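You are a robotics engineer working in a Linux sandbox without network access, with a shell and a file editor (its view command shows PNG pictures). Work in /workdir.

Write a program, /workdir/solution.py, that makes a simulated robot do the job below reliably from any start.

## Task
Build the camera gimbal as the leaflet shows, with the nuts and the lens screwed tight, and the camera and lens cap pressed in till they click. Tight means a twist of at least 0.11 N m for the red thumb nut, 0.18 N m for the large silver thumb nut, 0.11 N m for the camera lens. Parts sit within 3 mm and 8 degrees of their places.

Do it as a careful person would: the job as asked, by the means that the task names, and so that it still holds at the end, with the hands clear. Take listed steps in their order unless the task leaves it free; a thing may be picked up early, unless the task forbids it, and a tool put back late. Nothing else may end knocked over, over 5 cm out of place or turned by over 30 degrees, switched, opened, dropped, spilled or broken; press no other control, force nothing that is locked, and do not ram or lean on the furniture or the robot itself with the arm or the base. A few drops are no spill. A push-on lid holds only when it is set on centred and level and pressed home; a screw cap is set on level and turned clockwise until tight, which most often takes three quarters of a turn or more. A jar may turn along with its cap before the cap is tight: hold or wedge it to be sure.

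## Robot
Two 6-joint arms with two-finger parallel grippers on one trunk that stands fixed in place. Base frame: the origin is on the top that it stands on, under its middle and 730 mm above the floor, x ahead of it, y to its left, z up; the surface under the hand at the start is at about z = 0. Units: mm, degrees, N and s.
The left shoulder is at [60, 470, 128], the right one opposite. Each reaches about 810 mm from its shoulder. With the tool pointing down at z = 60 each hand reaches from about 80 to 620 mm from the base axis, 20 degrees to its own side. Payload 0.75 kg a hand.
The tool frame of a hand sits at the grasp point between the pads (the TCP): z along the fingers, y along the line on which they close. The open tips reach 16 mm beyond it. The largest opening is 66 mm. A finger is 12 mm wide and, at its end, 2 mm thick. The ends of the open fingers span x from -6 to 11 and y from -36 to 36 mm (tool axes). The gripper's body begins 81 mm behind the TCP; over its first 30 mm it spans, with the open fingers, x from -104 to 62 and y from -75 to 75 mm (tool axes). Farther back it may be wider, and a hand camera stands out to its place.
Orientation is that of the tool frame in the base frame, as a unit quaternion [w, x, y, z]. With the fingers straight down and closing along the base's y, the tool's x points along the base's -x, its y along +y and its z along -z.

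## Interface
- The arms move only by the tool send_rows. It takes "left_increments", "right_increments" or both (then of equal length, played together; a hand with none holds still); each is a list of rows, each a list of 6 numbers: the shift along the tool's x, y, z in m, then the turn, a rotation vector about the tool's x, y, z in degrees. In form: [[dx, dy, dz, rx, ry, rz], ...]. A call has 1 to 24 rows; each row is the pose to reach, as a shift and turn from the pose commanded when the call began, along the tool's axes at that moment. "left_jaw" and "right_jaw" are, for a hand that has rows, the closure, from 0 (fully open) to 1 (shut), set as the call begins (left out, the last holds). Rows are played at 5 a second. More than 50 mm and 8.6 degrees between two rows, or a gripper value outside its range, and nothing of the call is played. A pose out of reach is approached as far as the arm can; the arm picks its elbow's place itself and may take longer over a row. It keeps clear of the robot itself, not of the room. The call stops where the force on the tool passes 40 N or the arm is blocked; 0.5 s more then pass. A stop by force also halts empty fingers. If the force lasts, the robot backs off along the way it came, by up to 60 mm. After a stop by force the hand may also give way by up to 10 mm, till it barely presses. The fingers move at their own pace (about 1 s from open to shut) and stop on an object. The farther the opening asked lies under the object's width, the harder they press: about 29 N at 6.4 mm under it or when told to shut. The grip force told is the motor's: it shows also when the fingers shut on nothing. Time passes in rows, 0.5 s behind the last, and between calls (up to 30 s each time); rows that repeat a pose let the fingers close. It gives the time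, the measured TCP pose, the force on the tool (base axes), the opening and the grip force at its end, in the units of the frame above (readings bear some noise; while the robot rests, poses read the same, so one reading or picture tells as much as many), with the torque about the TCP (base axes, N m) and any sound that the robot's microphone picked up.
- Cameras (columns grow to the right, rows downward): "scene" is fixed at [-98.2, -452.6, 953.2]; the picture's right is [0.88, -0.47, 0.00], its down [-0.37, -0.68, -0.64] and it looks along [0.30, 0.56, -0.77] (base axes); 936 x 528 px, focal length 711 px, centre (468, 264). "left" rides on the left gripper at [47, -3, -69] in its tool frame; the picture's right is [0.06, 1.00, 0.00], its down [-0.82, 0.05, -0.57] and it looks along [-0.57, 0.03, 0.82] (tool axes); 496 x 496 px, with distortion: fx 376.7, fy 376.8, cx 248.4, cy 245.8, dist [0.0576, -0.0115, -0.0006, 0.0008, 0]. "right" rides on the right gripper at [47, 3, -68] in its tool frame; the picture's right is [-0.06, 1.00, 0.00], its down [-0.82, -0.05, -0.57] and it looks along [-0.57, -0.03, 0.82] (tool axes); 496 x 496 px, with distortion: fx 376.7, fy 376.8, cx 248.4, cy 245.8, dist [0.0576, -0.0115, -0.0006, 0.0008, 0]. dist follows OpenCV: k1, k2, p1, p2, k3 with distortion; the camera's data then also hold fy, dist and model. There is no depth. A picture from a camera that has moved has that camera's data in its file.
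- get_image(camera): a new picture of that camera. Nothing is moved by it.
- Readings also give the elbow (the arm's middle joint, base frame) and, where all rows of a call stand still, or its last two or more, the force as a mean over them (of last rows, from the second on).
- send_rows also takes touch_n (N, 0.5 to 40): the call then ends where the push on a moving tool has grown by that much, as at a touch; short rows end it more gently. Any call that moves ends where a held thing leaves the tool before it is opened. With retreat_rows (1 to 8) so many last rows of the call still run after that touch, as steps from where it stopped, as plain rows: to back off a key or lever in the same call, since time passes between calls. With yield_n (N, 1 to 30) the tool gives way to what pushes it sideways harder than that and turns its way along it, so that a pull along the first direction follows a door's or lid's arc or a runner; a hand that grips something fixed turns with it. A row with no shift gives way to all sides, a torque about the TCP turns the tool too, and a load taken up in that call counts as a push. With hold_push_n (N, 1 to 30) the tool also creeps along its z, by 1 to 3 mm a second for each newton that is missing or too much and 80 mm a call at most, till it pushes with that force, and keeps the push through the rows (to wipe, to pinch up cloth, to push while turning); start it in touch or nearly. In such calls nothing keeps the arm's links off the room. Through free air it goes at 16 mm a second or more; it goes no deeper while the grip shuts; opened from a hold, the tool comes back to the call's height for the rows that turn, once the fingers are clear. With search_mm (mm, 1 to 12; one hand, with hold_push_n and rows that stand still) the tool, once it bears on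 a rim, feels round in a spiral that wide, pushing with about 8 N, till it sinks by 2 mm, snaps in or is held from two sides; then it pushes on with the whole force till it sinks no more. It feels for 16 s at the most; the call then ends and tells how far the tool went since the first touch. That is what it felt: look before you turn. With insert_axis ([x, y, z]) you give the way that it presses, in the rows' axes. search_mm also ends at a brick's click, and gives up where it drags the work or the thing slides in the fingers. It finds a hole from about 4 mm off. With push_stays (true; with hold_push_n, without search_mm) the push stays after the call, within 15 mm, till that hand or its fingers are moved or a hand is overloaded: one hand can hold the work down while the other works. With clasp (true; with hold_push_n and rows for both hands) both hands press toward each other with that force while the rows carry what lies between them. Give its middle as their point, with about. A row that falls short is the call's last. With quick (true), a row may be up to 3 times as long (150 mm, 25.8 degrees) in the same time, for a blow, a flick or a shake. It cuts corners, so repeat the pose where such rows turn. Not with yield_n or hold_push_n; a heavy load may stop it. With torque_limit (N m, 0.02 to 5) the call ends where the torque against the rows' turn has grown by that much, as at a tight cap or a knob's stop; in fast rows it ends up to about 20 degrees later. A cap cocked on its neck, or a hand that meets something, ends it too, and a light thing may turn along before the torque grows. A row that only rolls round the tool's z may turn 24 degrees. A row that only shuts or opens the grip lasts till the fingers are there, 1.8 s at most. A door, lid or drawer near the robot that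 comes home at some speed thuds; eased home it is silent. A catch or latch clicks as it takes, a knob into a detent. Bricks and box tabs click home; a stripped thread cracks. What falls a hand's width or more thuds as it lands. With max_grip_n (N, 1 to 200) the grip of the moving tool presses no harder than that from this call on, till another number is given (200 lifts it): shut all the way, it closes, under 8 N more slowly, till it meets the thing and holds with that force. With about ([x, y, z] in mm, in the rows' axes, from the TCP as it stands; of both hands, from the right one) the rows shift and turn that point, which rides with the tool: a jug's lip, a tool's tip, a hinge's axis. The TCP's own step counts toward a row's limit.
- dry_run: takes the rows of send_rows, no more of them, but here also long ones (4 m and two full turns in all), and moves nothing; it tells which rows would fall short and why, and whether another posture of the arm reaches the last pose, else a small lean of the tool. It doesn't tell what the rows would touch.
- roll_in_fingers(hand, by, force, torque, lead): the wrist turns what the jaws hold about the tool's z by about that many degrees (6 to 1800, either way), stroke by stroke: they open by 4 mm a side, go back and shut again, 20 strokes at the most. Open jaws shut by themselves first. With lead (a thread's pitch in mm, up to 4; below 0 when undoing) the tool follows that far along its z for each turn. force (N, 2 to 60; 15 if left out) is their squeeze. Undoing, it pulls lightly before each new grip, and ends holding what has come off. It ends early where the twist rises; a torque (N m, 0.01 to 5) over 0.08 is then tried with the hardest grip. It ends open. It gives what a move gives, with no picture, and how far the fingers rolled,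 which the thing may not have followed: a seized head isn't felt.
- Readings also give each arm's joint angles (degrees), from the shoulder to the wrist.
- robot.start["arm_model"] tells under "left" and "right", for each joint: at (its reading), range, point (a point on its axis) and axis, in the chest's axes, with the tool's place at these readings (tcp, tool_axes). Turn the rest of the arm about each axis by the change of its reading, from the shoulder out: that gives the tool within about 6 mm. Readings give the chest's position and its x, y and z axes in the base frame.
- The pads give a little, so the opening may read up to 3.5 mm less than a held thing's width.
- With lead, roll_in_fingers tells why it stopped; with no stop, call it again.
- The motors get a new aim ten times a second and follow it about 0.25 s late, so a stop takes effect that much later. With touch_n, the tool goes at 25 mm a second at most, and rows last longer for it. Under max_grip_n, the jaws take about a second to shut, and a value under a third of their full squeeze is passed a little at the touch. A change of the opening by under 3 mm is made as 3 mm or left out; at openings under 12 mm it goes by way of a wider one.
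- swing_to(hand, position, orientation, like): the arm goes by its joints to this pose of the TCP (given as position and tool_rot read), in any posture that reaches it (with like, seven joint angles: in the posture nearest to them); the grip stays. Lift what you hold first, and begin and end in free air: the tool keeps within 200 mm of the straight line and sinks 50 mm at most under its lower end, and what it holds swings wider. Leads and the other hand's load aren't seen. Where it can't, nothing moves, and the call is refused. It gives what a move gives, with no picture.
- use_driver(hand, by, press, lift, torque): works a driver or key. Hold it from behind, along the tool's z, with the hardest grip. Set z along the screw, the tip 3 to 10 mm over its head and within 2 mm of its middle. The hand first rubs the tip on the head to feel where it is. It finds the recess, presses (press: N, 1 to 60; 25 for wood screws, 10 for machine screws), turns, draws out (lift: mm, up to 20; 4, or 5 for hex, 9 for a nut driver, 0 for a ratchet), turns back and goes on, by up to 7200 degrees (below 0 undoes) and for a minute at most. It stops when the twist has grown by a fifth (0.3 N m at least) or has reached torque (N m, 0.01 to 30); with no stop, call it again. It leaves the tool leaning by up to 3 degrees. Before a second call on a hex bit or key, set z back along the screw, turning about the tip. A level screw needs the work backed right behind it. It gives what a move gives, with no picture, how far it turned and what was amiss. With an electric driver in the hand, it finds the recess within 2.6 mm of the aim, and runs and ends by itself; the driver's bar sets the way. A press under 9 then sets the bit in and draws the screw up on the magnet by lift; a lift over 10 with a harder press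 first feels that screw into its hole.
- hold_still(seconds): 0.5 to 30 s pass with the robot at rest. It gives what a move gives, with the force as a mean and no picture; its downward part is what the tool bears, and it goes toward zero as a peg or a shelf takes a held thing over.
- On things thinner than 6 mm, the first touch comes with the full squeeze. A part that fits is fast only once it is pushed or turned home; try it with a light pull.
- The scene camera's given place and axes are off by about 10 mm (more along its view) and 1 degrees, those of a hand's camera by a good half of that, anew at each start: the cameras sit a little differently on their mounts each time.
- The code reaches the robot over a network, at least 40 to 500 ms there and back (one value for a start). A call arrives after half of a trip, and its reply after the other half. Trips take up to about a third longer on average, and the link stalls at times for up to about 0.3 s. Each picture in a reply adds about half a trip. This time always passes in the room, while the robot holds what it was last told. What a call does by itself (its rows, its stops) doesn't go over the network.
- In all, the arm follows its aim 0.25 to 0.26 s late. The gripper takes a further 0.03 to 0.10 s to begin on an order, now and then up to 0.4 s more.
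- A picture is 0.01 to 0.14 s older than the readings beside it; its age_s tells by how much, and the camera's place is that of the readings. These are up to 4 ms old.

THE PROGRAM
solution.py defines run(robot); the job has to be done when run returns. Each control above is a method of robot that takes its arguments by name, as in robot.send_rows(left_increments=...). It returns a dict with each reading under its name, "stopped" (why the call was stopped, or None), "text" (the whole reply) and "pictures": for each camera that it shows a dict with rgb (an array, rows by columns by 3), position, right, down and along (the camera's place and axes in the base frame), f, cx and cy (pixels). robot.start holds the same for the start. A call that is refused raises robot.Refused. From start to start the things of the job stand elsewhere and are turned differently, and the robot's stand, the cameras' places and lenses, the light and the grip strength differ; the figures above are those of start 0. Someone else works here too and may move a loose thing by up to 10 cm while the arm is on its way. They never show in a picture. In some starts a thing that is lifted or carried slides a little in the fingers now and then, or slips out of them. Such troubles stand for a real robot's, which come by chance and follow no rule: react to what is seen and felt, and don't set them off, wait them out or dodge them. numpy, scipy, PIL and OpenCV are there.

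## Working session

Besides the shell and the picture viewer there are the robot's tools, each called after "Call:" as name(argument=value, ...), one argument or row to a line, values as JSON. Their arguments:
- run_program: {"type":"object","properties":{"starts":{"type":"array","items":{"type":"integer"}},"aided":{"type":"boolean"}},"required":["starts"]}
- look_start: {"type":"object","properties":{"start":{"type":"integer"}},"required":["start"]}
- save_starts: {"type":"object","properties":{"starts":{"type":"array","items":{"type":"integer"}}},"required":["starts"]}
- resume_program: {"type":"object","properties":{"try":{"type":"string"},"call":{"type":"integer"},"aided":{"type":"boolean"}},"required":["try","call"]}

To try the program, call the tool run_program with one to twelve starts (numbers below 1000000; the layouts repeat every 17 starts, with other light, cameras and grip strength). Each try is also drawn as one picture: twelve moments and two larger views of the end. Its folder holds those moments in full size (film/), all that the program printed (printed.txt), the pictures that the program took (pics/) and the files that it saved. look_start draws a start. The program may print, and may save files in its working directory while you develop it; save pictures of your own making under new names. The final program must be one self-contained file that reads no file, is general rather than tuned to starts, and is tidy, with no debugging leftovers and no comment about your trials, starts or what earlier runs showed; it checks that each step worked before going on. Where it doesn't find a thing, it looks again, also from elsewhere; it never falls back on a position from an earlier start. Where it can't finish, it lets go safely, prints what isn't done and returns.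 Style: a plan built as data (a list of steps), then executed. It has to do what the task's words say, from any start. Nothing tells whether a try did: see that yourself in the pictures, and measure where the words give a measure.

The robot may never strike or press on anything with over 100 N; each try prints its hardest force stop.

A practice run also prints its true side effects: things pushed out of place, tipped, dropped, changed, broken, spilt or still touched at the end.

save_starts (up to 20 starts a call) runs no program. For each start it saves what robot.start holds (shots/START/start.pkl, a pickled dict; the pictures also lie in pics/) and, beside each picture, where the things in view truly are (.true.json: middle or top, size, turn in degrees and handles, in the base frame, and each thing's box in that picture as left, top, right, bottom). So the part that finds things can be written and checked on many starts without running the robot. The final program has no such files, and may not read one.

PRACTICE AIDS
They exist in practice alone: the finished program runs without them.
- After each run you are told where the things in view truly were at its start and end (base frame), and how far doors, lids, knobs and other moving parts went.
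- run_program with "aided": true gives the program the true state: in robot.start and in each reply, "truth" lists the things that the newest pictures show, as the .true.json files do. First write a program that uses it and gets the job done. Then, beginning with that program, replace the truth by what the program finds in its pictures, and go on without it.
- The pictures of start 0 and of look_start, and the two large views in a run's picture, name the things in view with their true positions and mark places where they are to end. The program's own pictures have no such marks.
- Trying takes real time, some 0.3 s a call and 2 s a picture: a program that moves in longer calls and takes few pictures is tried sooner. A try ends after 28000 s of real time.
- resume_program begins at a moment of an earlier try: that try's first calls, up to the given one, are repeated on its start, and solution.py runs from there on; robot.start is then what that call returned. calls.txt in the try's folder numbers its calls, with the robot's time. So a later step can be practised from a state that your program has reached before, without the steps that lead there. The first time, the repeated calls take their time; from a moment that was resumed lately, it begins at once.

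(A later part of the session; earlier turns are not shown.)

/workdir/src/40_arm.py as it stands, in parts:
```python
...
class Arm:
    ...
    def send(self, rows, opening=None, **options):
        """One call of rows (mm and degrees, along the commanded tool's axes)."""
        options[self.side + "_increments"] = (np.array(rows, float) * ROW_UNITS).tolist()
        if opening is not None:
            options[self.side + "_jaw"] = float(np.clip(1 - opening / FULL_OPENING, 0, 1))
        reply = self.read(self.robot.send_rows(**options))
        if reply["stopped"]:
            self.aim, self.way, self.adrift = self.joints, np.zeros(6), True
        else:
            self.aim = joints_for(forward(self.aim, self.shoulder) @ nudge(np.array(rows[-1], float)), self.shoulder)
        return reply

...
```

Call:
run_program(
  starts=[1,2,3,4,5,6,7,8,9,10,11,12],
  aided=true,
)

```text
start 1: the program ran to its end; ended at 3241 s after 1695 calls; force stops 0; side effects: none; picture: runs/042_start1/film.png
truly, at the start (base frame, mm): gimbal mounting plate middle [328.0, 62.0, 24.0], turned 13.0 degrees; tall blue damper middle [441.0, 152.0, 8.0], turned 139.0 degrees; short white damper middle [361.0, 154.0, 6.0], turned -96.0 degrees; tall blue damper middle [263.0, 195.0, 8.0], turned 4.0 degrees; short white damper middle [240.0, 321.0, 6.0], turned 174.0 degrees; tall blue damper middle [299.0, 289.0, 8.0], turned -147.0 degrees; short white damper middle [106.0, 218.0, 6.0], turned 13.0 degrees; tall blue damper middle [339.0, 383.0, 8.0], turned -157.0 degrees; short white damper middle [274.0, 395.0, 6.0], turned 126.0 degrees; floating plate middle [418.0, 267.0, 20.0], turned -85.0 degrees; pan motor middle [180.0, -293.0, 10.0], turned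 -89.0 degrees; gimbal yoke middle [235.0, -189.0, 33.0], turned -12.0 degrees; red thumb nut middle [212.0, 136.0, 6.0], turned 165.0 degrees; red thumb nut middle [220.0, -47.0, 6.0], turned -29.0 degrees; red thumb nut middle [150.0, 167.0, 6.0], turned -8.0 degrees; red thumb nut middle [214.0, 77.0, 6.0], turned 120.0 degrees
truly, at the end (base frame, mm): gimbal mounting plate middle [377.0, 447.0, 24.0], turned 55.0 degrees; short white damper middle [374.0, 505.0, 32.0], turned -50.0 degrees; short white damper middle [380.0, 389.0, 32.0], turned 127.0 degrees; short white damper middle [321.0, 431.0, 32.0], turned 131.0 degrees; floating plate middle [377.0, 447.0, 42.0], turned 55.0 degrees; pan motor middle [378.0, 447.0, 36.0], turned 5.0 degrees; gimbal yoke middle [377.0, 447.0, 79.0], turned 54.0 degrees; red thumb nut middle [374.0, 505.0, 44.0], turned -171.0 degrees; red thumb nut middle [380.0, 389.0, 44.0], turned 1.0 degrees; red thumb nut middle [321.0, 430.0, 44.0], turned -21.0 degrees; red thumb nut middle [433.0, 464.0, 44.0], turned 158.0 degrees; survey camera middle [377.0, 447.0, 98.0], turned 53.0 degrees; camera lens middle [377.0, 447.0, 129.0], turned 34.0 degrees; lens cap middle [377.0, 447.0, 142.0], turned -130.0 degrees; propeller blade middle [305.0, -554.0, 67.0], turned 90.0 degrees; red scrap tray middle [420.0, -430.0, 11.0], turned -90.0 degrees
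put on the blue damper 4: the blue damper is not where it was
DONE

start 2: the program ran to its end; ended at 1554 s after 964 calls; force stops 1, the hardest at 40 N; side effects: gb high2 is still touched; picture: runs/042_start2/film.png
truly, at the start (base frame, mm): gimbal mounting plate middle [279.0, -20.0, 24.0], turned 140.0 degrees; tall blue damper middle [438.0, 136.0, 8.0], turned -17.0 degrees; short white damper middle [225.0, 280.0, 6.0], turned 76.0 degrees; tall blue damper middle [321.0, 200.0, 8.0], turned -145.0 degrees; short white damper middle [229.0, 230.0, 6.0], turned -54.0 degrees; tall blue damper middle [199.0, 342.0, 8.0], turned 150.0 degrees; short white damper middle [152.0, 159.0, 6.0], turned -164.0 degrees; tall blue damper middle [120.0, -43.0, 8.0], turned 146.0 degrees; short white damper middle [277.0, 264.0, 6.0], turned 49.0 degrees; floating plate middle [412.0, 230.0, 20.0], turned -90.0 degrees; pan motor middle [369.0, -161.0, 10.0], turned 167.0 degrees; gimbal yoke middle [139.0, -254.0, 33.0], turned 160.0 degrees; red thumb nut middle [114.0, 248.0, 6.0], turned 34.0 degrees; red thumb nut middle [299.0, 313.0, 6.0], turned -94.0 degrees; red thumb nut middle [502.0, 312.0, 6.0], turned 95.0 degrees; red thumb nut middle [302.0, 421.0, 6.0], turned -18.0 degrees
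truly, at the end (base frame, mm): gimbal mounting plate middle [202.0, 164.0, 24.0], turned 116.0 degrees; short white damper middle [191.0, 107.0, 32.0], turned 66.0 degrees; short white damper middle [150.0, 189.0, 32.0], turned -80.0 degrees; short white damper middle [253.0, 140.0, 81.0], turned -146.0 degrees; short white damper middle [215.0, 221.0, 32.0], turned 38.0 degrees; floating plate middle [202.0, 164.0, 42.0], turned 116.0 degrees; pan motor middle [369.0, -161.0, 10.0], turned 167.0 degrees; gimbal yoke middle [139.0, -254.0, 33.0], turned 160.0 degrees; red thumb nut middle [114.0, 248.0, 6.0], turned 34.0 degrees; red thumb nut middle [502.0, 312.0, 6.0], turned 95.0 degrees; large silver thumb nut middle [283.0, -280.0, 7.0], turned -92.0 degrees; survey camera middle [424.0, -6.0, 22.0], turned 99.0 degrees; camera lens middle [228.0, -177.0, 15.0], turned 82.0 degrees; lens cap middle [91.0, 40.0, 6.0], turned -94.0 degrees; propeller blade middle [305.0, -604.0, 67.0], turned 90.0 degrees; red scrap tray middle [420.0, -480.0, 11.0], turned -90.0 degrees
set out the mounting plate: the fingers missed the white damper
set out the mounting plate: the white damper is not where it was
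put on the blue damper 4: no free way for the right hand
put on the floating plate: the floating plate has shifted in the fingers
put on the floating plate: the floating plate has shifted in the fingers
put on the white damper 1: the white damper 1 won't go on
put on the white damper 1: the white damper 1 won't go on
put on the white damper 4: the white damper has shifted in the fingers
put on the white damper 4: the white damper has shifted in the fingers
put on the white damper 4: the white damper has shifted in the fingers
put on the white damper 4: the white damper has shifted in the fingers
GAVE UP put on the white damper 4

start 3: the program ran to its end; ended at 493 s after 289 calls; force stops 2, the hardest at 47 N; side effects: none; picture: runs/042_start3/film.png
truly, at the start (base frame, mm): gimbal mounting plate middle [350.0, 18.0, 24.0], turned -94.0 degrees; tall blue damper middle [494.0, -9.0, 8.0], turned 154.0 degrees; short white damper middle [163.0, 270.0, 6.0], turned 40.0 degrees; tall blue damper middle [320.0, -128.0, 8.0], turned -109.0 degrees; short white damper middle [484.0, 379.0, 6.0], turned 56.0 degrees; tall blue damper middle [223.0, 129.0, 8.0], turned 108.0 degrees; short white damper middle [303.0, 235.0, 6.0], turned -93.0 degrees; tall blue damper middle [401.0, 148.0, 8.0], turned -64.0 degrees; short white damper middle [83.0, 245.0, 6.0], turned 153.0 degrees; floating plate middle [466.0, 242.0, 20.0], turned -94.0 degrees; pan motor middle [247.0, 69.0, 10.0], turned 104.0 degrees; gimbal yoke middle [205.0, -160.0, 33.0], turned -17.0 degrees; red thumb nut middle [436.0, 110.0, 6.0], turned -94.0 degrees; red thumb nut middle [451.0, -24.0, 6.0], turned 93.0 degrees; red thumb nut middle [261.0, 216.0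, 6.0], turned -164.0 degrees; red thumb nut middle [368.0, 218.0, 6.0], turned 166.0 degrees
truly, at the end (base frame, mm): gimbal mounting plate middle [345.0, 384.0, 24.0], turned -60.0 degrees; tall blue damper middle [192.0, 55.0, 8.0], turned -26.0 degrees; short white damper middle [163.0, 270.0, 6.0], turned 40.0 degrees; tall blue damper middle [320.0, -128.0, 8.0], turned -109.0 degrees; short white damper middle [484.0, 379.0, 6.0], turned 56.0 degrees; tall blue damper middle [290.0, 406.0, 14.0], turned 154.0 degrees; short white damper middle [303.0, 235.0, 6.0], turned -93.0 degrees; tall blue damper middle [353.0, 441.0, 14.0], turned -29.0 degrees; short white damper middle [83.0, 245.0, 6.0], turned 153.0 degrees; floating plate middle [472.0, 189.0, 20.0], turned -94.0 degrees; gimbal yoke middle [205.0, -160.0, 33.0], turned -17.0 degrees; red thumb nut middle [436.0, 110.0, 6.0], turned -94.0 degrees; red thumb nut middle [451.0, -24.0, 6.0], turned 93.0 degrees; red thumb nut middle [261.0, 216.0, 6.0], turned -164.0 degrees; red thumb nut middle [368.0, 218.0, 6.0], turned 166.0 degrees; large silver thumb nut middle [465.0, -235.0, 7.0], turned -125.0 degrees
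put on the blue damper 3: no free way for the right hand
put on the blue damper 3: no free way for the right hand
put on the blue damper 3: no free way for the right hand
put on the blue damper 3: no free way for the right hand
GAVE UP put on the blue damper 3

start 4: the program ran to its end; ended at 483 s after 307 calls; force stops 4, the hardest at 47 N; side effects: gb low2 is still touched; gb base does not stay where it was left; picture: runs/042_start4/film.png
truly, at the start (base frame, mm): gimbal mounting plate middle [377.0, -33.0, 24.0], turned 89.0 degrees; tall blue damper middle [218.0, 42.0, 8.0], turned 66.0 degrees; short white damper middle [440.0, 173.0, 6.0], turned -178.0 degrees; tall blue damper middle [286.0, -12.0, 8.0], turned -134.0 degrees; short white damper middle [157.0, 53.0, 6.0], turned 142.0 degrees; tall blue damper middle [280.0, 386.0, 8.0], turned -144.0 degrees; short white damper middle [251.0, 119.0, 6.0], turned -149.0 degrees; tall blue damper middle [132.0, 277.0, 8.0], turned 129.0 degrees; short white damper middle [392.0, 283.0, 6.0], turned -42.0 degrees; floating plate middle [351.0, 139.0, 20.0], turned 96.0 degrees; pan motor middle [76.0, -220.0, 10.0], turned -173.0 degrees; gimbal yoke middle [212.0, -134.0, 33.0], turned -48.0 degrees; red thumb nut middle [275.0, 432.0, 6.0], turned -136.0 degrees; red thumb nut middle [262.0, 321.0, 6.0], turned -106.0 degrees; red thumb nut middle [202.0, 305.0, 6.0], turned -141.0 degrees; red thumb nut middle [186.0, 197.0, 6.0], turned 30.0 degrees
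truly, at the end (base frame, mm): gimbal mounting plate middle [428.0, 354.0, 90.0], turned 164.0 degrees; tall blue damper middle [218.0, 42.0, 8.0], turned 66.0 degrees; short white damper middle [440.0, 173.0, 6.0], turned -178.0 degrees; tall blue damper middle [286.0, -12.0, 8.0], turned -134.0 degrees; short white damper middle [157.0, 53.0, 6.0], turned 142.0 degrees; tall blue damper middle [374.0, 331.0, 82.0], turned -134.0 degrees; short white damper middle [251.0, 119.0, 6.0], turned -149.0 degrees; tall blue damper middle [132.0, 277.0, 8.0], turned 129.0 degrees; short white damper middle [357.0, 356.0, 6.0], turned -11.0 degrees; floating plate middle [351.0, 139.0, 20.0], turned 96.0 degrees; pan motor middle [76.0, -220.0, 10.0], turned -173.0 degrees; gimbal yoke middle [212.0, -134.0, 33.0], turned -48.0 degrees; red thumb nut middle [271.0, 434.0, 6.0], turned -141.0 degrees; red thumb nut middle [262.0, 321.0, 6.0], turned -106.0 degrees; red thumb nut middle [202.0, 305.0, 6.0], turned -141.0 degrees; red thumb nut middle [186.0, 197.0, 6.0], turned 30.0 degrees
set out the mounting plate: the white damper is not where it was
put on the blue damper 1: the blue damper has shifted in the fingers
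put on the blue damper 1: the blue damper has shifted in the fingers
put on the blue damper 1: the blue damper has shifted in the fingers
put on the blue damper 1: the mounting plate is not where it was
GAVE UP put on the blue damper 1

start 5: the program ran to its end; ended at 1519 s after 1293 calls; force stops 0; side effects: none; picture: runs/042_start5/film.png
truly, at the start (base frame, mm): gimbal mounting plate middle [257.0, 59.0, 24.0], turned 63.0 degrees; tall blue damper middle [384.0, 151.0, 8.0], turned 122.0 degrees; short white damper middle [259.0, -100.0, 6.0], turned -175.0 degrees; tall blue damper middle [135.0, -33.0, 8.0], turned -17.0 degrees; short white damper middle [435.0, -7.0, 6.0], turned 161.0 degrees; tall blue damper middle [151.0, 141.0, 8.0], turned 125.0 degrees; short white damper middle [153.0, 335.0, 6.0], turned -170.0 degrees; tall blue damper middle [78.0, 103.0, 8.0], turned -72.0 degrees; short white damper middle [198.0, 210.0, 6.0], turned -34.0 degrees; floating plate middle [364.0, 364.0, 20.0], turned 51.0 degrees; pan motor middle [237.0, -198.0, 10.0], turned -2.0 degrees; gimbal yoke middle [519.0, -304.0, 33.0], turned -38.0 degrees; red thumb nut middle [410.0, 106.0, 6.0], turned -107.0 degrees; red thumb nut middle [287.0, 187.0, 6.0], turned 99.0 degrees; red thumb nut middle [208.0, 421.0, 6.0], turned 147.0 degrees; red thumb nut middle [133.0, 212.0, 6.0], turned 55.0 degrees
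truly, at the end (base frame, mm): gimbal mounting plate middle [263.0, 200.0, 24.0], turned 85.0 degrees; tall blue damper middle [303.0, 242.0, 14.0], turned 144.0 degrees; short white damper middle [259.0, -100.0, 6.0], turned -175.0 degrees; tall blue damper middle [295.0, 151.0, 14.0], turned 44.0 degrees; short white damper middle [435.0, -7.0, 6.0], turned 161.0 degrees; tall blue damper middle [231.0, 249.0, 14.0], turned 164.0 degrees; short white damper middle [153.0, 335.0, 6.0], turned -170.0 degrees; tall blue damper middle [223.0, 158.0, 14.0], turned -52.0 degrees; short white damper middle [429.0, 310.0, 10.0], turned -13.0 degrees; floating plate middle [383.0, 286.0, 20.0], turned 52.0 degrees; pan motor middle [237.0, -198.0, 10.0], turned -2.0 degrees; gimbal yoke middle [519.0, -304.0, 33.0], turned -38.0 degrees; red thumb nut middle [410.0, 106.0, 6.0], turned -107.0 degrees; red thumb nut middle [406.0, 264.0, 10.0], turned 59.0 degrees; red thumb nut middle [208.0, 421.0, 6.0], turned 147.0 degrees; red thumb nut middle [133.0, 212.0, 6.0], turned 55.0 degrees
put on the blue damper 4: no free way for the right hand
put on the blue damper 4: no free way for the right hand
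put on the floating plate: the floating plate is not where it was
put on the floating plate: the floating plate is nowhere to be seen
put on the floating plate: the floating plate is nowhere to be seen
put on the floating plate: the floating plate is nowhere to be seen
GAVE UP put on the floating plate

start 6: the program ran to its end; ended at 1229 s after 1040 calls; force stops 0; side effects: none; picture: runs/042_start6/film.png
truly, at the start (base frame, mm): gimbal mounting plate middle [365.0, 16.0, 24.0], turned -86.0 degrees; tall blue damper middle [132.0, 154.0, 8.0], turned 87.0 degrees; short white damper middle [250.0, -103.0, 6.0], turned -174.0 degrees; tall blue damper middle [454.0, 306.0, 8.0], turned 151.0 degrees; short white damper middle [357.0, -115.0, 6.0], turned -112.0 degrees; tall blue damper middle [306.0, 333.0, 8.0], turned -5.0 degrees; short white damper middle [165.0, 251.0, 6.0], turned 175.0 degrees; tall blue damper middle [286.0, 377.0, 8.0], turned 94.0 degrees; short white damper middle [299.0, 156.0, 6.0], turned 136.0 degrees; floating plate middle [404.0, 163.0, 20.0], turned -23.0 degrees; pan motor middle [455.0, -185.0, 10.0], turned 86.0 degrees; gimbal yoke middle [72.0, -137.0, 33.0], turned -167.0 degrees; red thumb nut middle [238.0, -7.0, 6.0], turned 172.0 degrees; red thumb nut middle [407.0, -110.0, 6.0], turned -76.0 degrees; red thumb nut middle [248.0, 284.0, 6.0], turned -163.0 degrees; red thumb nut middle [291.0, 239.0, 6.0], turned 69.0 degrees
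truly, at the end (base frame, mm): gimbal mounting plate middle [179.0, 346.0, 24.0], turned -55.0 degrees; tall blue damper middle [176.0, 287.0, 14.0], turned 153.0 degrees; short white damper middle [250.0, -103.0, 6.0], turned -174.0 degrees; tall blue damper middle [123.0, 364.0, 14.0], turned 109.0 degrees; short white damper middle [357.0, -115.0, 6.0], turned -112.0 degrees; tall blue damper middle [183.0, 405.0, 14.0], turned 25.0 degrees; short white damper middle [165.0, 251.0, 6.0], turned 175.0 degrees; tall blue damper middle [235.0, 328.0, 14.0], turned -168.0 degrees; short white damper middle [299.0, 156.0, 6.0], turned 136.0 degrees; floating plate middle [404.0, 163.0, 20.0], turned -23.0 degrees; pan motor middle [455.0, -185.0, 10.0], turned 86.0 degrees; gimbal yoke middle [72.0, -137.0, 33.0], turned -167.0 degrees; red thumb nut middle [238.0, -7.0, 6.0], turned 172.0 degrees; red thumb nut middle [407.0, -110.0, 6.0], turned -76.0 degrees; red thumb nut middle [248.0, 284.0, 6.0], turned -163.0 degrees; red thumb nut middle [291.0, 239.0, 6.0], turned 69.0 degrees
put on the blue damper 3: the blue damper is not where it was
put on the blue damper 4: the gimbal is not where it was
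put on the blue damper 4: the left hand was stopped on its way: stopped in row 12 (left hand): the held thing left the tool; the commanded pose is now the measured one
put on the blue damper 4: the blue damper is nowhere to be seen
put on the blue damper 4: the blue damper is nowhere to be seen
GAVE UP put on the blue damper 4

start 7: the program ran to its end; ended at 403 s after 277 calls; force stops 0; side effects: none; picture: runs/042_start7/film.png
truly, at the start (base frame, mm): gimbal mounting plate middle [327.0, -53.0, 24.0], turned 141.0 degrees; tall blue damper middle [131.0, -138.0, 8.0], turned 156.0 degrees; short white damper middle [186.0, -57.0, 6.0], turned -101.0 degrees; tall blue damper middle [306.0, 222.0, 8.0], turned -102.0 degrees; short white damper middle [159.0, 21.0, 6.0], turned -18.0 degrees; tall blue damper middle [135.0, 120.0, 8.0], turned -76.0 degrees; short white damper middle [308.0, 125.0, 6.0], turned 131.0 degrees; tall blue damper middle [138.0, 338.0, 8.0], turned 15.0 degrees; short white damper middle [229.0, 185.0, 6.0], turned -175.0 degrees; floating plate middle [416.0, 229.0, 20.0], turned -87.0 degrees; pan motor middle [133.0, -214.0, 10.0], turned 50.0 degrees; gimbal yoke middle [301.0, -374.0, 33.0], turned -89.0 degrees; red thumb nut middle [188.0, 369.0, 6.0], turned 83.0 degrees; red thumb nut middle [257.0, 335.0, 6.0], turned -153.0 degrees; red thumb nut middle [115.0, 193.0, 6.0], turned 71.0 degrees; red thumb nut middle [340.0, 77.0, 6.0], turned 23.0 degrees
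truly, at the end (base frame, mm): gimbal mounting plate middle [401.0, 414.0, 24.0], turned -161.0 degrees; tall blue damper middle [131.0, -138.0, 8.0], turned 156.0 degrees; short white damper middle [186.0, -57.0, 6.0], turned -101.0 degrees; tall blue damper middle [369.0, 364.0, 14.0], turned -73.0 degrees; short white damper middle [159.0, 21.0, 6.0], turned -18.0 degrees; tall blue damper middle [346.0, 433.0, 14.0], turned 35.0 degrees; short white damper middle [308.0, 125.0, 6.0], turned 131.0 degrees; short white damper middle [229.0, 185.0, 6.0], turned -175.0 degrees; floating plate middle [416.0, 229.0, 20.0], turned -87.0 degrees; pan motor middle [133.0, -214.0, 10.0], turned 50.0 degrees; gimbal yoke middle [301.0, -374.0, 33.0], turned -89.0 degrees; red thumb nut middle [115.0, 193.0, 6.0], turned 71.0 degrees; red thumb nut middle [340.0, 77.0, 6.0], turned 23.0 degrees; large silver thumb nut middle [246.0, 82.0, 7.0], turned 54.0 degrees; survey camera middle [350.0, -198.0, 22.0], turned 29.0 degrees; camera lens middle [247.0, -300.0, 15.0], turned 3.0 degrees
put on the blue damper 3: the left hand was stopped on its way: stopped in row 18 (left hand): the arm was blocked (upper arm on something outside); the commanded pose is now the measured one
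put on the blue damper 3: the left hand was stopped on its way: stopped in row 7 (left hand): the arm was blocked (upper arm on something outside); the commanded pose is now the measured one
put on the blue damper 3: the left hand was stopped on its way: stopped in row 7 (left hand): the arm was blocked (upper arm on something outside); the commanded pose is now the measured one
put on the blue damper 3: the left hand was stopped on its way: stopped in row 7 (left hand): the arm was blocked (upper arm on something outside); the commanded pose is now the measured one
GAVE UP put on the blue damper 3

start 8: the program ran to its end; ended at 644 s after 383 calls; force stops 0; side effects: gb low3 is still touched; picture: runs/042_start8/film.png
truly, at the start (base frame, mm): gimbal mounting plate middle [268.0, -150.0, 24.0], turned -104.0 degrees; tall blue damper middle [463.0, -48.0, 8.0], turned -143.0 degrees; short white damper middle [383.0, 221.0, 6.0], turned -29.0 degrees; tall blue damper middle [534.0, 275.0, 8.0], turned -172.0 degrees; short white damper middle [280.0, 18.0, 6.0], turned -157.0 degrees; tall blue damper middle [304.0, -23.0, 8.0], turned 82.0 degrees; short white damper middle [218.0, 17.0, 6.0], turned 78.0 degrees; tall blue damper middle [389.0, 269.0, 8.0], turned 162.0 degrees; short white damper middle [411.0, 359.0, 6.0], turned -33.0 degrees; floating plate middle [462.0, 230.0, 20.0], turned -90.0 degrees; pan motor middle [382.0, -7.0, 10.0], turned -125.0 degrees; gimbal yoke middle [411.0, -150.0, 33.0], turned -64.0 degrees; red thumb nut middle [115.0, -20.0, 6.0], turned 133.0 degrees; red thumb nut middle [294.0, 181.0, 6.0], turned 147.0 degrees; red thumb nut middle [290.0, 124.0, 6.0], turned 82.0 degrees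; red thumb nut middle [268.0, 248.0, 6.0], turned 53.0 degrees
truly, at the end (base frame, mm): gimbal mounting plate middle [357.0, 390.0, 30.0], turned -47.0 degrees; tall blue damper middle [463.0, -48.0, 8.0], turned -143.0 degrees; short white damper middle [383.0, 221.0, 6.0], turned -29.0 degrees; tall blue damper middle [534.0, 275.0, 8.0], turned -172.0 degrees; short white damper middle [280.0, 18.0, 6.0], turned -157.0 degrees; tall blue damper middle [304.0, -23.0, 8.0], turned 82.0 degrees; short white damper middle [218.0, 17.0, 6.0], turned 78.0 degrees; tall blue damper middle [301.0, 402.0, 80.0], turned 169.0 degrees; floating plate middle [462.0, 230.0, 20.0], turned -90.0 degrees; pan motor middle [382.0, -7.0, 10.0], turned -125.0 degrees; gimbal yoke middle [411.0, -150.0, 33.0], turned -64.0 degrees; red thumb nut middle [115.0, -20.0, 6.0], turned 133.0 degrees; red thumb nut middle [294.0, 181.0, 6.0], turned 147.0 degrees; red thumb nut middle [290.0, 124.0, 6.0], turned 82.0 degrees; red thumb nut middle [268.0, 248.0, 6.0], turned 53.0 degrees; large silver thumb nut middle [485.0, -176.0, 7.0], turned -90.0 degrees
set out the mounting plate: the fingers missed the white damper
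set out the mounting plate: the white damper is not where it was
put on the blue damper 1: the mounting plate is not where it was
put on the blue damper 1: the mounting plate is not where it was
put on the blue damper 1: the mounting plate is not where it was
put on the blue damper 1: the mounting plate is not where it was
GAVE UP put on the blue damper 1

start 9: the program ran to its end; ended at 2664 s after 1665 calls; force stops 0; side effects: none; picture: runs/042_start9/film.png
truly, at the start (base frame, mm): gimbal mounting plate middle [360.0, 180.0, 24.0], turned -90.0 degrees; tall blue damper middle [269.0, 201.0, 8.0], turned 144.0 degrees; short white damper middle [362.0, 72.0, 6.0], turned 68.0 degrees; tall blue damper middle [407.0, 288.0, 8.0], turned 145.0 degrees; short white damper middle [246.0, 162.0, 6.0], turned -78.0 degrees; tall blue damper middle [176.0, 534.0, 8.0], turned 41.0 degrees; short white damper middle [241.0, 329.0, 6.0], turned 92.0 degrees; tall blue damper middle [185.0, 258.0, 8.0], turned 167.0 degrees; short white damper middle [388.0, 355.0, 6.0], turned -12.0 degrees; floating plate middle [433.0, 540.0, 20.0], turned 51.0 degrees; pan motor middle [275.0, -2.0, 10.0], turned 8.0 degrees; gimbal yoke middle [202.0, 70.0, 33.0], turned -17.0 degrees; red thumb nut middle [288.0, 279.0, 6.0], turned 96.0 degrees; red thumb nut middle [246.0, 279.0, 6.0], turned 119.0 degrees; red thumb nut middle [434.0, 86.0, 6.0], turned -174.0 degrees; red thumb nut middle [193.0, 447.0, 6.0], turned -83.0 degrees
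truly, at the end (base frame, mm): gimbal mounting plate middle [338.0, 351.0, 24.0], turned -94.0 degrees; short white damper middle [370.0, 303.0, 32.0], turned 64.0 degrees; short white damper middle [305.0, 400.0, 32.0], turned -72.0 degrees; short white damper middle [298.0, 308.0, 32.0], turned 68.0 degrees; tall blue damper middle [298.0, 308.0, 14.0], turned 156.0 degrees; floating plate middle [337.0, 351.0, 42.0], turned 85.0 degrees; pan motor middle [337.0, 351.0, 36.0], turned 66.0 degrees; gimbal yoke middle [337.0, 351.0, 79.0], turned 85.0 degrees; red thumb nut middle [305.0, 400.0, 44.0], turned 54.0 degrees; red thumb nut middle [377.0, 394.0, 44.0], turned 128.0 degrees; red thumb nut middle [298.0, 308.0, 44.0], turned -177.0 degrees; red thumb nut middle [370.0, 303.0, 44.0], turned -127.0 degrees; survey camera middle [337.0, 351.0, 98.0], turned 85.0 degrees; camera lens middle [337.0, 351.0, 129.0], turned 140.0 degrees; lens cap middle [337.0, 351.0, 142.0], turned -69.0 degrees; spinner cap middle [355.0, -550.0, 94.0], turned -90.0 degrees
put on the floating plate: the floating plate could not be lifted
put on the red thumb nut 2: the red thumb nut has shifted in the fingers
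put on the pan motor: the pan motor could not be lifted
DONE

start 10: the program ran to its end; ended at 1954 s after 1067 calls; force stops 1, the hardest at 40 N; side effects: none; picture: runs/042_start10/film.png
truly, at the start (base frame, mm): gimbal mounting plate middle [330.0, 97.0, 24.0], turned -25.0 degrees; tall blue damper middle [247.0, 199.0, 8.0], turned -41.0 degrees; short white damper middle [272.0, 247.0, 6.0], turned 169.0 degrees; tall blue damper middle [339.0, 479.0, 8.0], turned 7.0 degrees; short white damper middle [153.0, 58.0, 6.0], turned 142.0 degrees; tall blue damper middle [177.0, 308.0, 8.0], turned 56.0 degrees; short white damper middle [313.0, 310.0, 6.0], turned -23.0 degrees; tall blue damper middle [199.0, 425.0, 8.0], turned -137.0 degrees; short white damper middle [124.0, 266.0, 6.0], turned 136.0 degrees; floating plate middle [407.0, 337.0, 20.0], turned -85.0 degrees; pan motor middle [113.0, -65.0, 10.0], turned -145.0 degrees; gimbal yoke middle [96.0, -137.0, 33.0], turned 164.0 degrees; red thumb nut middle [429.0, -31.0, 6.0], turned 39.0 degrees; red thumb nut middle [88.0, 124.0, 6.0], turned -40.0 degrees; red thumb nut middle [421.0, 239.0, 6.0], turned -39.0 degrees; red thumb nut middle [269.0, 366.0, 6.0], turned -137.0 degrees
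truly, at the end (base frame, mm): gimbal mounting plate middle [313.0, 173.0, 24.0], turned -13.0 degrees; short white damper middle [277.0, 218.0, 32.0], turned 163.0 degrees; short white damper middle [350.0, 128.0, 32.0], turned -63.0 degrees; short white damper middle [261.0, 148.0, 32.0], turned -57.0 degrees; short white damper middle [366.0, 198.0, 32.0], turned 165.0 degrees; floating plate middle [314.0, 173.0, 42.0], turned -13.0 degrees; pan motor middle [314.0, 172.0, 36.0], turned -100.0 degrees; gimbal yoke middle [96.0, -137.0, 33.0], turned 164.0 degrees; red thumb nut middle [366.0, 198.0, 44.0], turned 16.0 degrees; red thumb nut middle [350.0, 128.0, 44.0], turned -82.0 degrees; red thumb nut middle [260.0, 148.0, 44.0], turned -36.0 degrees; red thumb nut middle [277.0, 219.0, 44.0], turned 176.0 degrees; large silver thumb nut middle [194.0, 164.0, 7.0], turned 129.0 degrees; survey camera middle [351.0, -151.0, 22.0], turned 12.0 degrees; camera lens middle [285.0, -23.0, 15.0], turned 138.0 degrees; lens cap middle [221.0, -141.0, 6.0], turned -91.0 degrees
put on the floating plate: the floating plate has shifted in the fingers
put on the pan motor: the pan motor could not be lifted
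put on the yoke: neither hand can move the yoke
put on the yoke: neither hand can move the yoke
put on the yoke: neither hand can move the yoke
put on the yoke: neither hand can move the yoke
GAVE UP put on the yoke

start 11: the program ran to its end; ended at 714 s after 407 calls; force stops 1, the hardest at 40 N; side effects: gb low0 is still touched; picture: runs/042_start11/film.png
truly, at the start (base frame, mm): gimbal mounting plate middle [403.0, 173.0, 24.0], turned 94.0 degrees; tall blue damper middle [122.0, 83.0, 8.0], turned -24.0 degrees; short white damper middle [436.0, 455.0, 6.0], turned -169.0 degrees; tall blue damper middle [224.0, 356.0, 8.0], turned 128.0 degrees; short white damper middle [268.0, 207.0, 6.0], turned -30.0 degrees; tall blue damper middle [276.0, 260.0, 8.0], turned 132.0 degrees; short white damper middle [245.0, 127.0, 6.0], turned 100.0 degrees; tall blue damper middle [156.0, 172.0, 8.0], turned 159.0 degrees; short white damper middle [199.0, 216.0, 6.0], turned -72.0 degrees; floating plate middle [407.0, 365.0, 20.0], turned -95.0 degrees; pan motor middle [133.0, -78.0, 10.0], turned 108.0 degrees; gimbal yoke middle [76.0, 159.0, 33.0], turned 162.0 degrees; red thumb nut middle [300.0, 157.0, 6.0], turned -81.0 degrees; red thumb nut middle [121.0, 4.0, 6.0], turned 119.0 degrees; red thumb nut middle [217.0, 425.0, 6.0], turned -34.0 degrees; red thumb nut middle [231.0, 271.0, 6.0], turned -5.0 degrees
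truly, at the end (base frame, mm): gimbal mounting plate middle [342.0, 385.0, 24.0], turned 100.0 degrees; tall blue damper middle [380.0, 346.0, 78.0], turned 163.0 degrees; short white damper middle [436.0, 455.0, 6.0], turned -169.0 degrees; tall blue damper middle [314.0, 333.0, 14.0], turned 138.0 degrees; short white damper middle [268.0, 207.0, 6.0], turned -30.0 degrees; tall blue damper middle [298.0, 423.0, 14.0], turned 161.0 degrees; short white damper middle [245.0, 127.0, 6.0], turned 100.0 degrees; tall blue damper middle [368.0, 437.0, 14.0], turned -61.0 degrees; short white damper middle [199.0, 216.0, 6.0], turned -72.0 degrees; floating plate middle [225.0, 48.0, 20.0], turned -180.0 degrees; pan motor middle [133.0, -78.0, 10.0], turned 108.0 degrees; gimbal yoke middle [76.0, 159.0, 33.0], turned 162.0 degrees; red thumb nut middle [300.0, 157.0, 6.0], turned -81.0 degrees; red thumb nut middle [121.0, 4.0, 6.0], turned 119.0 degrees; red thumb nut middle [217.0, 425.0, 6.0], turned -34.0 degrees; red thumb nut middle [231.0, 271.0, 6.0], turned -5.0 degrees
put on the blue damper 4: the left hand was stopped on its way: stopped in row 6 (left hand): the held thing left the tool; the commanded pose is now the measured one
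put on the blue damper 4: the blue damper has shifted in the fingers
put on the blue damper 4: the blue damper has shifted in the fingers
put on the blue damper 4: the blue damper has shifted in the fingers
GAVE UP put on the blue damper 4

start 12: the program ran to its end; ended at 1893 s after 1150 calls; force stops 0; side effects: gb lock is still touched; picture: runs/042_start12/film.png
truly, at the start (base frame, mm): gimbal mounting plate middle [447.0, 9.0, 24.0], turned 4.0 degrees; tall blue damper middle [508.0, 378.0, 8.0], turned 32.0 degrees; short white damper middle [303.0, 196.0, 6.0], turned -88.0 degrees; tall blue damper middle [415.0, 120.0, 8.0], turned -43.0 degrees; short white damper middle [222.0, 501.0, 6.0], turned 73.0 degrees; tall blue damper middle [252.0, 291.0, 8.0], turned 176.0 degrees; short white damper middle [332.0, 140.0, 6.0], turned 123.0 degrees; tall blue damper middle [231.0, 105.0, 8.0], turned -171.0 degrees; short white damper middle [310.0, 444.0, 6.0], turned 23.0 degrees; floating plate middle [395.0, 269.0, 20.0], turned -79.0 degrees; pan motor middle [300.0, -11.0, 10.0], turned 155.0 degrees; gimbal yoke middle [240.0, -108.0, 33.0], turned 127.0 degrees; red thumb nut middle [189.0, 126.0, 6.0], turned -114.0 degrees; red thumb nut middle [200.0, 350.0, 6.0], turned -29.0 degrees; red thumb nut middle [179.0, 171.0, 6.0], turned -169.0 degrees; red thumb nut middle [261.0, 339.0, 6.0], turned 33.0 degrees
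truly, at the end (base frame, mm): gimbal mounting plate middle [376.0, 349.0, 24.0], turned 89.0 degrees; tall blue damper middle [411.0, 302.0, 14.0], turned 2.0 degrees; short white damper middle [340.0, 394.0, 32.0], turned -64.0 degrees; tall blue damper middle [339.0, 303.0, 14.0], turned -43.0 degrees; short white damper middle [411.0, 303.0, 32.0], turned 40.0 degrees; short white damper middle [412.0, 394.0, 32.0], turned 154.0 degrees; short white damper middle [340.0, 303.0, 32.0], turned -13.0 degrees; floating plate middle [376.0, 349.0, 42.0], turned -91.0 degrees; pan motor middle [376.0, 348.0, 36.0], turned -146.0 degrees; gimbal yoke middle [376.0, 349.0, 79.0], turned -90.0 degrees; red thumb nut middle [412.0, 302.0, 44.0], turned -104.0 degrees; red thumb nut middle [340.0, 303.0, 44.0], turned -44.0 degrees; red thumb nut middle [341.0, 395.0, 44.0], turned -158.0 degrees; red thumb nut middle [413.0, 394.0, 44.0], turned 25.0 degrees; large silver thumb nut middle [78.0, -134.0, 36.0], turned -63.0 degrees; survey camera middle [392.0, -103.0, 22.0], turned 161.0 degrees
put on the blue damper 3: the blue damper is not where it was
put on the red thumb nut 2: the left hand was stopped on its way: stopped in row 5 (left hand): the held thing left the tool; the commanded pose is now the measured one
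put on the silver thumb nut: no free way for the right hand
put on the silver thumb nut: no free way for the right hand
put on the silver thumb nut: no free way for the right hand
put on the silver thumb nut: no free way for the right hand
GAVE UP put on the silver thumb nut
```

```bash
cd /workdir; grep -h HOLD runs/042_start*/log.txt | wc -l; for s in 2 4 8 10 11; do echo "== $s"; grep "HOLD\|PRINT\| > \|picked" runs/042_start$s/log.txt | sed 's/; the commanded.*//; s/  */ /g; s/tcp.*tilt/tilt/; s/Fz.*//; s/send_rows//; s/stopped in//' | cut -c1-165 | awk '{l[NR]=$0} END{for(i=1;i<=NR;i++) if(l[i]~/PRINT| > /||l[i+1]~/PRINT| > /||l[i+2]~/PRINT| > /) print l[i]}' | head -34; done
```

```text
134
== 2
[23 26s] >  {'left_jaw': 0.0} [' row 6 (left hand): the arm was blocked (hand on the other arm)
[25 28s] >  {'left_jaw': 0.0} [' row 6 (right hand): the force on the tool passed its limit at 40 N (the readings are from after the stop) (hand on the other arm)
[155 240s] picked white damper by left lean 0 at [222. 232.] tilt 0.3 q6 -1 w 16.2 
[171 264s] PRINT set out the mounting plate: the fingers missed the white damper
[180 273s] PRINT set out the mounting plate: the white damper is not where it was
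[269 409s] HOLD blue damper q 0.73 [-0.3 0.1 2.2 -0.3 1. 0. ] w 16.2 est [190.9 104. 74.3] true [([196.0, 102.0, 74.0], 4.0, 1, [65.0, 82.0])]
[298 461s] picked blue damper by right lean 30 at [115. -40.] tilt 29.7 q6 -95 w 16.1 
[298 461s] PRINT put on the blue damper 4: no free way for the right hand
[445 702s] picked floating plate by left lean 0 at [405. 231.] tilt 0.8 q6 143 w 6.3 
[448 705s] HOLD floating plate q 0.13 [-2.5 -0.1 7.1 -0.2 18.4 0.5] w 6.2 est [201. 163.8 87.7] true [([206.0, 162.0, 66.0], -63.0, 1, [45.0, 87.0])]
[448 705s] PRINT put on the floating plate: the floating plate has shifted in the fingers
[473 742s] picked floating plate by left lean 0 at [405. 232.] tilt 0.6 q6 -35 w 13.7 
[477 751s] HOLD floating plate q 0.71 [-0.6 0.1 2.7 -0.1 -0.5 2.8] w 13.7 est [198.9 166.4 89.7] true [([204.0, 164.0, 89.0], 115.0, 0, [69.0, 110.0])]
[477 751s] PRINT put on the floating plate: the floating plate has shifted in the fingers
[577 926s] HOLD white damper q 0.49 [-1.3 -0.1 2.9 0.3 0.7 0. ] w 16.2 est [142.7 192.1 77.6] true [([148.0, 190.0, 80.0], -27.0, 1, [74.0, 86.0])]
[590 952s] HOLD white damper q 0.54 [-1.5 -0.3 3. 0.4 0.6 0. ] w 16.3 est [142.8 190.4 78.2] true [([148.0, 188.0, 80.0], -26.0, 1, [74.0, 87.0])]
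[607 987s] PRINT put on the white damper 1: the white damper 1 won't go on
[673 1096s] HOLD white damper q 0.51 [-1.3 0.2 3.2 -0.4 1.5 -0. ] w 16.2 est [145.5 189. 77.6] true [([150.0, 187.0, 80.0], -8.0, 2, [74.0, 87.0])]
[687 1122s] HOLD white damper q 0.53 [-1. 0.1 2.4 -0.1 1. -0. ] w 16.2 est [146.3 189.2 78.2] true [([151.0, 187.0, 81.0], -8.0, 2, [75.0, 87.0])]
[703 1156s] PRINT put on the white damper 1: the white damper 1 won't go on
[860 1403s] HOLD white damper q 0.65 [-0.2 0. 0.1 0.1 -0.7 -0. ] w 16.8 est [247.2 142.3 76. ] true [([252.0, 141.0, 79.0], -76.0, 1, [73.0, 85.0])]
[875 1432s] HOLD white damper q 0.50 [ 9.2 0.1 -4.4 -1.2 1. -0. ] w 16.0 est [247.8 143.3 76.8] true [([250.0, 146.0, 88.0], -62.0, 57, [77.0, 99.0])]
[875 1432s] PRINT put on the white damper 4: the white damper has shifted in the fingers
[903 1472s] picked white damper by left lean 0 at [413. 366.] tilt 0.5 q6 0 w 16.8 
[906 1476s] HOLD white damper q 0.38 [-3.2 0. -1.4 -0. -0.2 0. ] w 16.8 est [247.7 143.5 77.4] true [([254.0, 140.0, 82.0], -147.0, 89, [71.0, 94.0])]
[906 1476s] PRINT put on the white damper 4: the white damper has shifted in the fingers
[932 1510s] picked white damper by left lean 0 at [412. 366.] tilt 0.3 q6 -0 w 17.1 
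[935 1514s] HOLD white damper q 0.37 [-5.5 0.4 -1. 1.2 -2.1 -0. ] w 17.1 est [248.1 142.9 78.3] true [([256.0, 138.0, 83.0], -142.0, 90, [71.0, 94.0])]
[935 1514s] PRINT put on the white damper 4: the white damper has shifted in the fingers
[961 1550s] picked white damper by left lean 0 at [410. 367.] tilt 0.7 q6 -0 w 16.9 
[964 1554s] HOLD white damper q 0.39 [-2.4 -0.1 -1.5 -0.3 0.6 0. ] w 16.9 est [247.2 143. 76.4] true [([253.0, 140.0, 81.0], -146.0, 87, [69.0, 93.0])]
[964 1554s] PRINT put on the white damper 4: the white damper has shifted in the fingers
[964 1554s] PRINT GAVE UP put on the white damper 4
== 4
[151 254s] PRINT set out the mounting plate: the white damper is not where it was
[188 312s] HOLD blue damper q 0.72 [-0.9 -0. 1.9 0.2 0.4 -0. ] w 16.1 est [375.6 328.1 77.3] true [([376.0, 330.0, 76.0], -133.0, 1, [68.0, 84.0])]
[207 342s] HOLD blue damper q 0.56 [ 0.1 0.1 -8.6 1.1 6.2 0. ] w 17.2 est [378.4 326.7 76.3] true [([379.0, 329.0, 84.0], -133.0, 9, [74.0, 94.0])]
[207 342s] PRINT put on the blue damper 1: the blue damper has shifted in the fingers
[229 371s] >  {} [' row 3 (left hand): the force on the tool passed its limit at 47 N (the readings are from after the stop)
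[233 378s] >  {} [' row 3 (left hand): the force on the tool passed its limit at 47 N (the readings are from after the stop)
[237 385s] picked blue damper by left lean 0 at [297. 383.] tilt 0.3 q6 1 w 16.9 
[240 388s] HOLD blue damper q 0.56 [ 6.8 0.1 -7. 1.8 5.3 -0. ] w 16.9 est [375.4 327.7 76.4] true [([369.0, 332.0, 83.0], -127.0, 6, [74.0, 92.0])]
[240 388s] PRINT put on the blue damper 1: the blue damper has shifted in the fingers
[264 420s] >  {} [' row 3 (left hand): the force on the tool passed its limit at 46 N (the readings are from after the stop)
[270 429s] picked blue damper by left lean 0 at [298. 386.] tilt 0.5 q6 0 w 16.9 
[273 432s] HOLD blue damper q 0.56 [ 6.5 0. -7. 0.6 5.5 0. ] w 16.9 est [374.6 329.3 75.4] true [([369.0, 334.0, 82.0], -134.0, 6, [73.0, 91.0])]
[273 432s] PRINT put on the blue damper 1: the blue damper has shifted in the fingers
[299 468s] >  {} [' row 4 (left hand): the force on the tool passed its limit at 45 N (the readings are from after the stop)
[304 480s] picked blue damper by left lean 0 at [296. 388.] tilt 0.0 q6 0 w 17.2 
[307 483s] HOLD blue damper q 0.59 [ 0.6 0.2 -6.5 0.1 -7.5 0. ] w 17.2 est [374.8 328.8 76.7] true [([374.0, 331.0, 82.0], -134.0, 7, [73.0, 92.0])]
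[307 483s] PRINT put on the blue damper 1: the mounting plate is not where it was
[307 483s] PRINT GAVE UP put on the blue damper 1
== 8
[158 281s] PRINT set out the mounting plate: the fingers missed the white damper
[167 290s] PRINT set out the mounting plate: the white damper is not where it was
[222 378s] HOLD blue damper q 0.76 [-0.3 0.1 0.8 -0.1 1.4 0. ] w 16.2 est [302.9 400.2 76.9] true [([303.0, 403.0, 77.0], 166.0, 1, [69.0, 85.0])]
[234 399s] HOLD blue damper q 0.75 [-0.1 -0. 0.5 0.5 1.5 0. ] w 16.2 est [300.8 398.9 79.6] true [([301.0, 401.0, 80.0], 167.0, 0, [72.0, 88.0])]
[234 399s] PRINT put on the blue damper 1: the mounting plate is not where it was
[263 444s] HOLD blue damper q 0.76 [ 0.2 0. -0. 0.5 1. 0. ] w 16.2 est [301.9 399.9 77.6] true [([302.0, 402.0, 78.0], 167.0, 0, [70.0, 86.0])]
[277 469s] HOLD blue damper q 0.75 [ 0.1 -0.1 0.2 0.5 1.3 0. ] w 16.2 est [300.5 399.4 79.7] true [([300.0, 402.0, 81.0], 166.0, 0, [73.0, 89.0])]
[277 469s] PRINT put on the blue damper 1: the mounting plate is not where it was
[331 558s] HOLD blue damper q 0.74 [0. 0. 0.4 0.1 1.6 0. ] w 16.2 est [301.3 399.3 79.4] true [([301.0, 402.0, 80.0], 165.0, 0, [72.0, 88.0])]
[342 578s] HOLD blue damper q 0.74 [-0.1 -0.1 0.8 -0.1 2. 0. ] w 16.2 est [301.7 399.9 79.1] true [([302.0, 402.0, 79.0], 166.0, 0, [71.0, 87.0])]
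[342 578s] PRINT put on the blue damper 1: the mounting plate is not where it was
[371 622s] HOLD blue damper q 0.72 [-0.3 -0. 0.8 0.6 2.7 0. ] w 16.2 est [302.6 400.9 77. ] true [([302.0, 403.0, 77.0], 169.0, 2, [69.0, 85.0])]
[383 644s] HOLD blue damper q 0.73 [ 0.1 0. 0.5 0.7 2.9 -0. ] w 16.2 est [301.2 399.1 79.1] true [([301.0, 402.0, 80.0], 169.0, 2, [71.0, 88.0])]
[383 644s] PRINT put on the blue damper 1: the mounting plate is not where it was
[383 644s] PRINT GAVE UP put on the blue damper 1
== 10
[23 30s] >  {'left_jaw': 0.0} [' row 5 (right hand): the force on the tool passed its limit at 40 N (the readings are from after the stop) (hand on the other arm)
[331 586s] picked floating plate by left lean 0 at [409. 337.] tilt 0.5 q6 160 w 13.6 
[334 591s] HOLD floating plate q 0.31 [-0.4 0. 4. -0.6 -0.1 -0.5] w 13.6 est [325.2 174.7 91.4] true [([323.0, 175.0, 88.0], 2.0, 0, [68.0, 108.0])]
[334 591s] PRINT put on the floating plate: the floating plate has shifted in the fingers
[507 886s] picked red thumb nut by left lean 0 at [423. 240.] tilt 0.5 q6 65 w 18.7 
[510 890s] HOLD red thumb nut q 0.60 [-5. 0.3 5. 0.3 -8. -0. ] w 18.7 est [277.7 137.8 91.8] true [([276.0, 137.0, 92.0], -2.0, 0, [86.0, 98.0])]
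[590 1062s] >  {'torque_limit': 0.1} [' row 3 (left hand): the torque grew by the amount asked
[620 1106s] picked red thumb nut by left lean 0 at [271. 367.] tilt 0.2 q6 5 w 18.7 
[623 1109s] HOLD red thumb nut q 0.63 [-4.7 0.4 5.3 0. -5.9 -0. ] w 18.7 est [279. 216.6 90.4] true [([277.0, 216.0, 91.0], -151.0, 0, [85.0, 97.0])]
[698 1274s] >  {'torque_limit': 0.1} [' row 3 (left hand): the torque grew by the amount asked
[756 1356s] picked red thumb nut by left lean 0 at [431. 368.] tilt 0.1 q6 -40 w 18.9 
[759 1363s] HOLD red thumb nut q 0.66 [-3.8 0.4 4.7 0. -6.2 -0. ] w 18.9 est [351.5 125.5 91.3] true [([349.0, 125.0, 92.0], -74.0, 0, [86.0, 98.0])]
[832 1528s] >  {'torque_limit': 0.1} [' row 24 (left hand): the torque grew by the amount asked
[889 1627s] picked red thumb nut by left lean 0 at [227. 41.] tilt 0.5 q6 5 w 18.9 
[892 1630s] HOLD red thumb nut q 0.67 [-5.1 0.4 5.7 0.6 -5.4 -0. ] w 18.9 est [367.9 195.9 90.9] true [([366.0, 196.0, 91.0], 47.0, 0, [85.0, 97.0])]
[956 1777s] >  {'torque_limit': 0.1} [' row 24 (left hand): the torque grew by the amount asked
[991 1830s] picked pan motor by right lean -25 at [117. -65.] tilt 24.7 q6 56 w 40.9 
[1012 1869s] >  {} [' row 4 (left hand): the held thing left the tool
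[1012 1869s] PRINT put on the pan motor: the pan motor could not be lifted
[1031 1896s] picked pan motor by left lean 0 at [191. 55.] tilt 0.2 q6 4 w 40.7 
[1034 1900s] HOLD pan motor q 0.76 [-0.6 0.1 1. -0.3 -0.2 -0. ] w 40.7 est [332.9 166. 106.3] true [([331.0, 166.0, 106.0], -101.0, 0, [96.0, 116.0])]
[1053 1932s] PRINT put on the yoke: neither hand can move the yoke
[1058 1941s] PRINT put on the yoke: neither hand can move the yoke
[1063 1948s] PRINT put on the yoke: neither hand can move the yoke
[1067 1953s] PRINT put on the yoke: neither hand can move the yoke
[1067 1953s] PRINT GAVE UP put on the yoke
== 11
[20 28s] >  {'left_jaw': 0.0} [' row 7 (left hand): the arm was blocked (hand on the other arm)
[22 30s] >  {'left_jaw': 0.0} [' row 7 (left hand): the arm was blocked (hand on the other arm)
[28 37s] >  {'left_jaw': 0.0} [' row 6 (left hand): the force on the tool passed its limit at 40 N (the readings are from after the stop) (hand on the other arm)
[292 536s] picked blue damper by left lean 30 at [124. 78.] tilt 29.9 q6 121 w 16.1 
[314 575s] picked blue damper by left lean 0 at [321. 260.] tilt 0.2 q6 2 w 16.4 
[316 578s] >  {} [' row 6 (left hand): the held thing left the tool
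[316 578s] PRINT put on the blue damper 4: the left hand was stopped on its way:  row 6 (left hand): the held thing left the tool
[335 602s] picked blue damper by left lean 0 at [284. 306.] tilt 0.2 q6 -28 w 20.6 
[338 605s] HOLD blue damper q 0.36 [-0.9 -0.1 2.2 -0.5 0.2 -0. ] w 20.6 est [385.5 341.5 76.8] true [([380.0, 348.0, 78.0], -167.0, 90, [69.0, 87.0])]
[347 624s] >  {} [' row 11 (left hand): the held thing left the tool
[355 637s] HOLD blue damper q 0.25 [ 1.6 -0. 0.4 -1. -5.6 -0. ] w 15.0 est [388.3 339. 79.4] true [([380.0, 346.0, 83.0], 164.0, 90, [70.0, 95.0])]
[355 637s] PRINT put on the blue damper 4: the blue damper has shifted in the fingers
[379 674s] picked blue damper by left lean 0 at [279. 307.] tilt 0.2 q6 -29 w 15.0 
[382 677s] HOLD blue damper q 0.28 [ -0.7 0. -1.5 -0.9 -18.3 -0. ] w 15.0 est [385.1 341.3 76.8] true [([381.0, 347.0, 78.0], 164.0, 90, [65.0, 90.0])]
[382 677s] PRINT put on the blue damper 4: the blue damper has shifted in the fingers
[404 711s] picked blue damper by left lean 0 at [278. 308.] tilt 0.5 q6 -29 w 15.0 
[407 714s] HOLD blue damper q 0.25 [ -0.2 -0. -1.7 -0.5 -14.8 -0. ] w 15.0 est [384.9 340.4 77.3] true [([380.0, 346.0, 78.0], 163.0, 90, [66.0, 91.0])]
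[407 714s] PRINT put on the blue damper 4: the blue damper has shifted in the fingers
[407 714s] PRINT GAVE UP put on the blue damper 4
```

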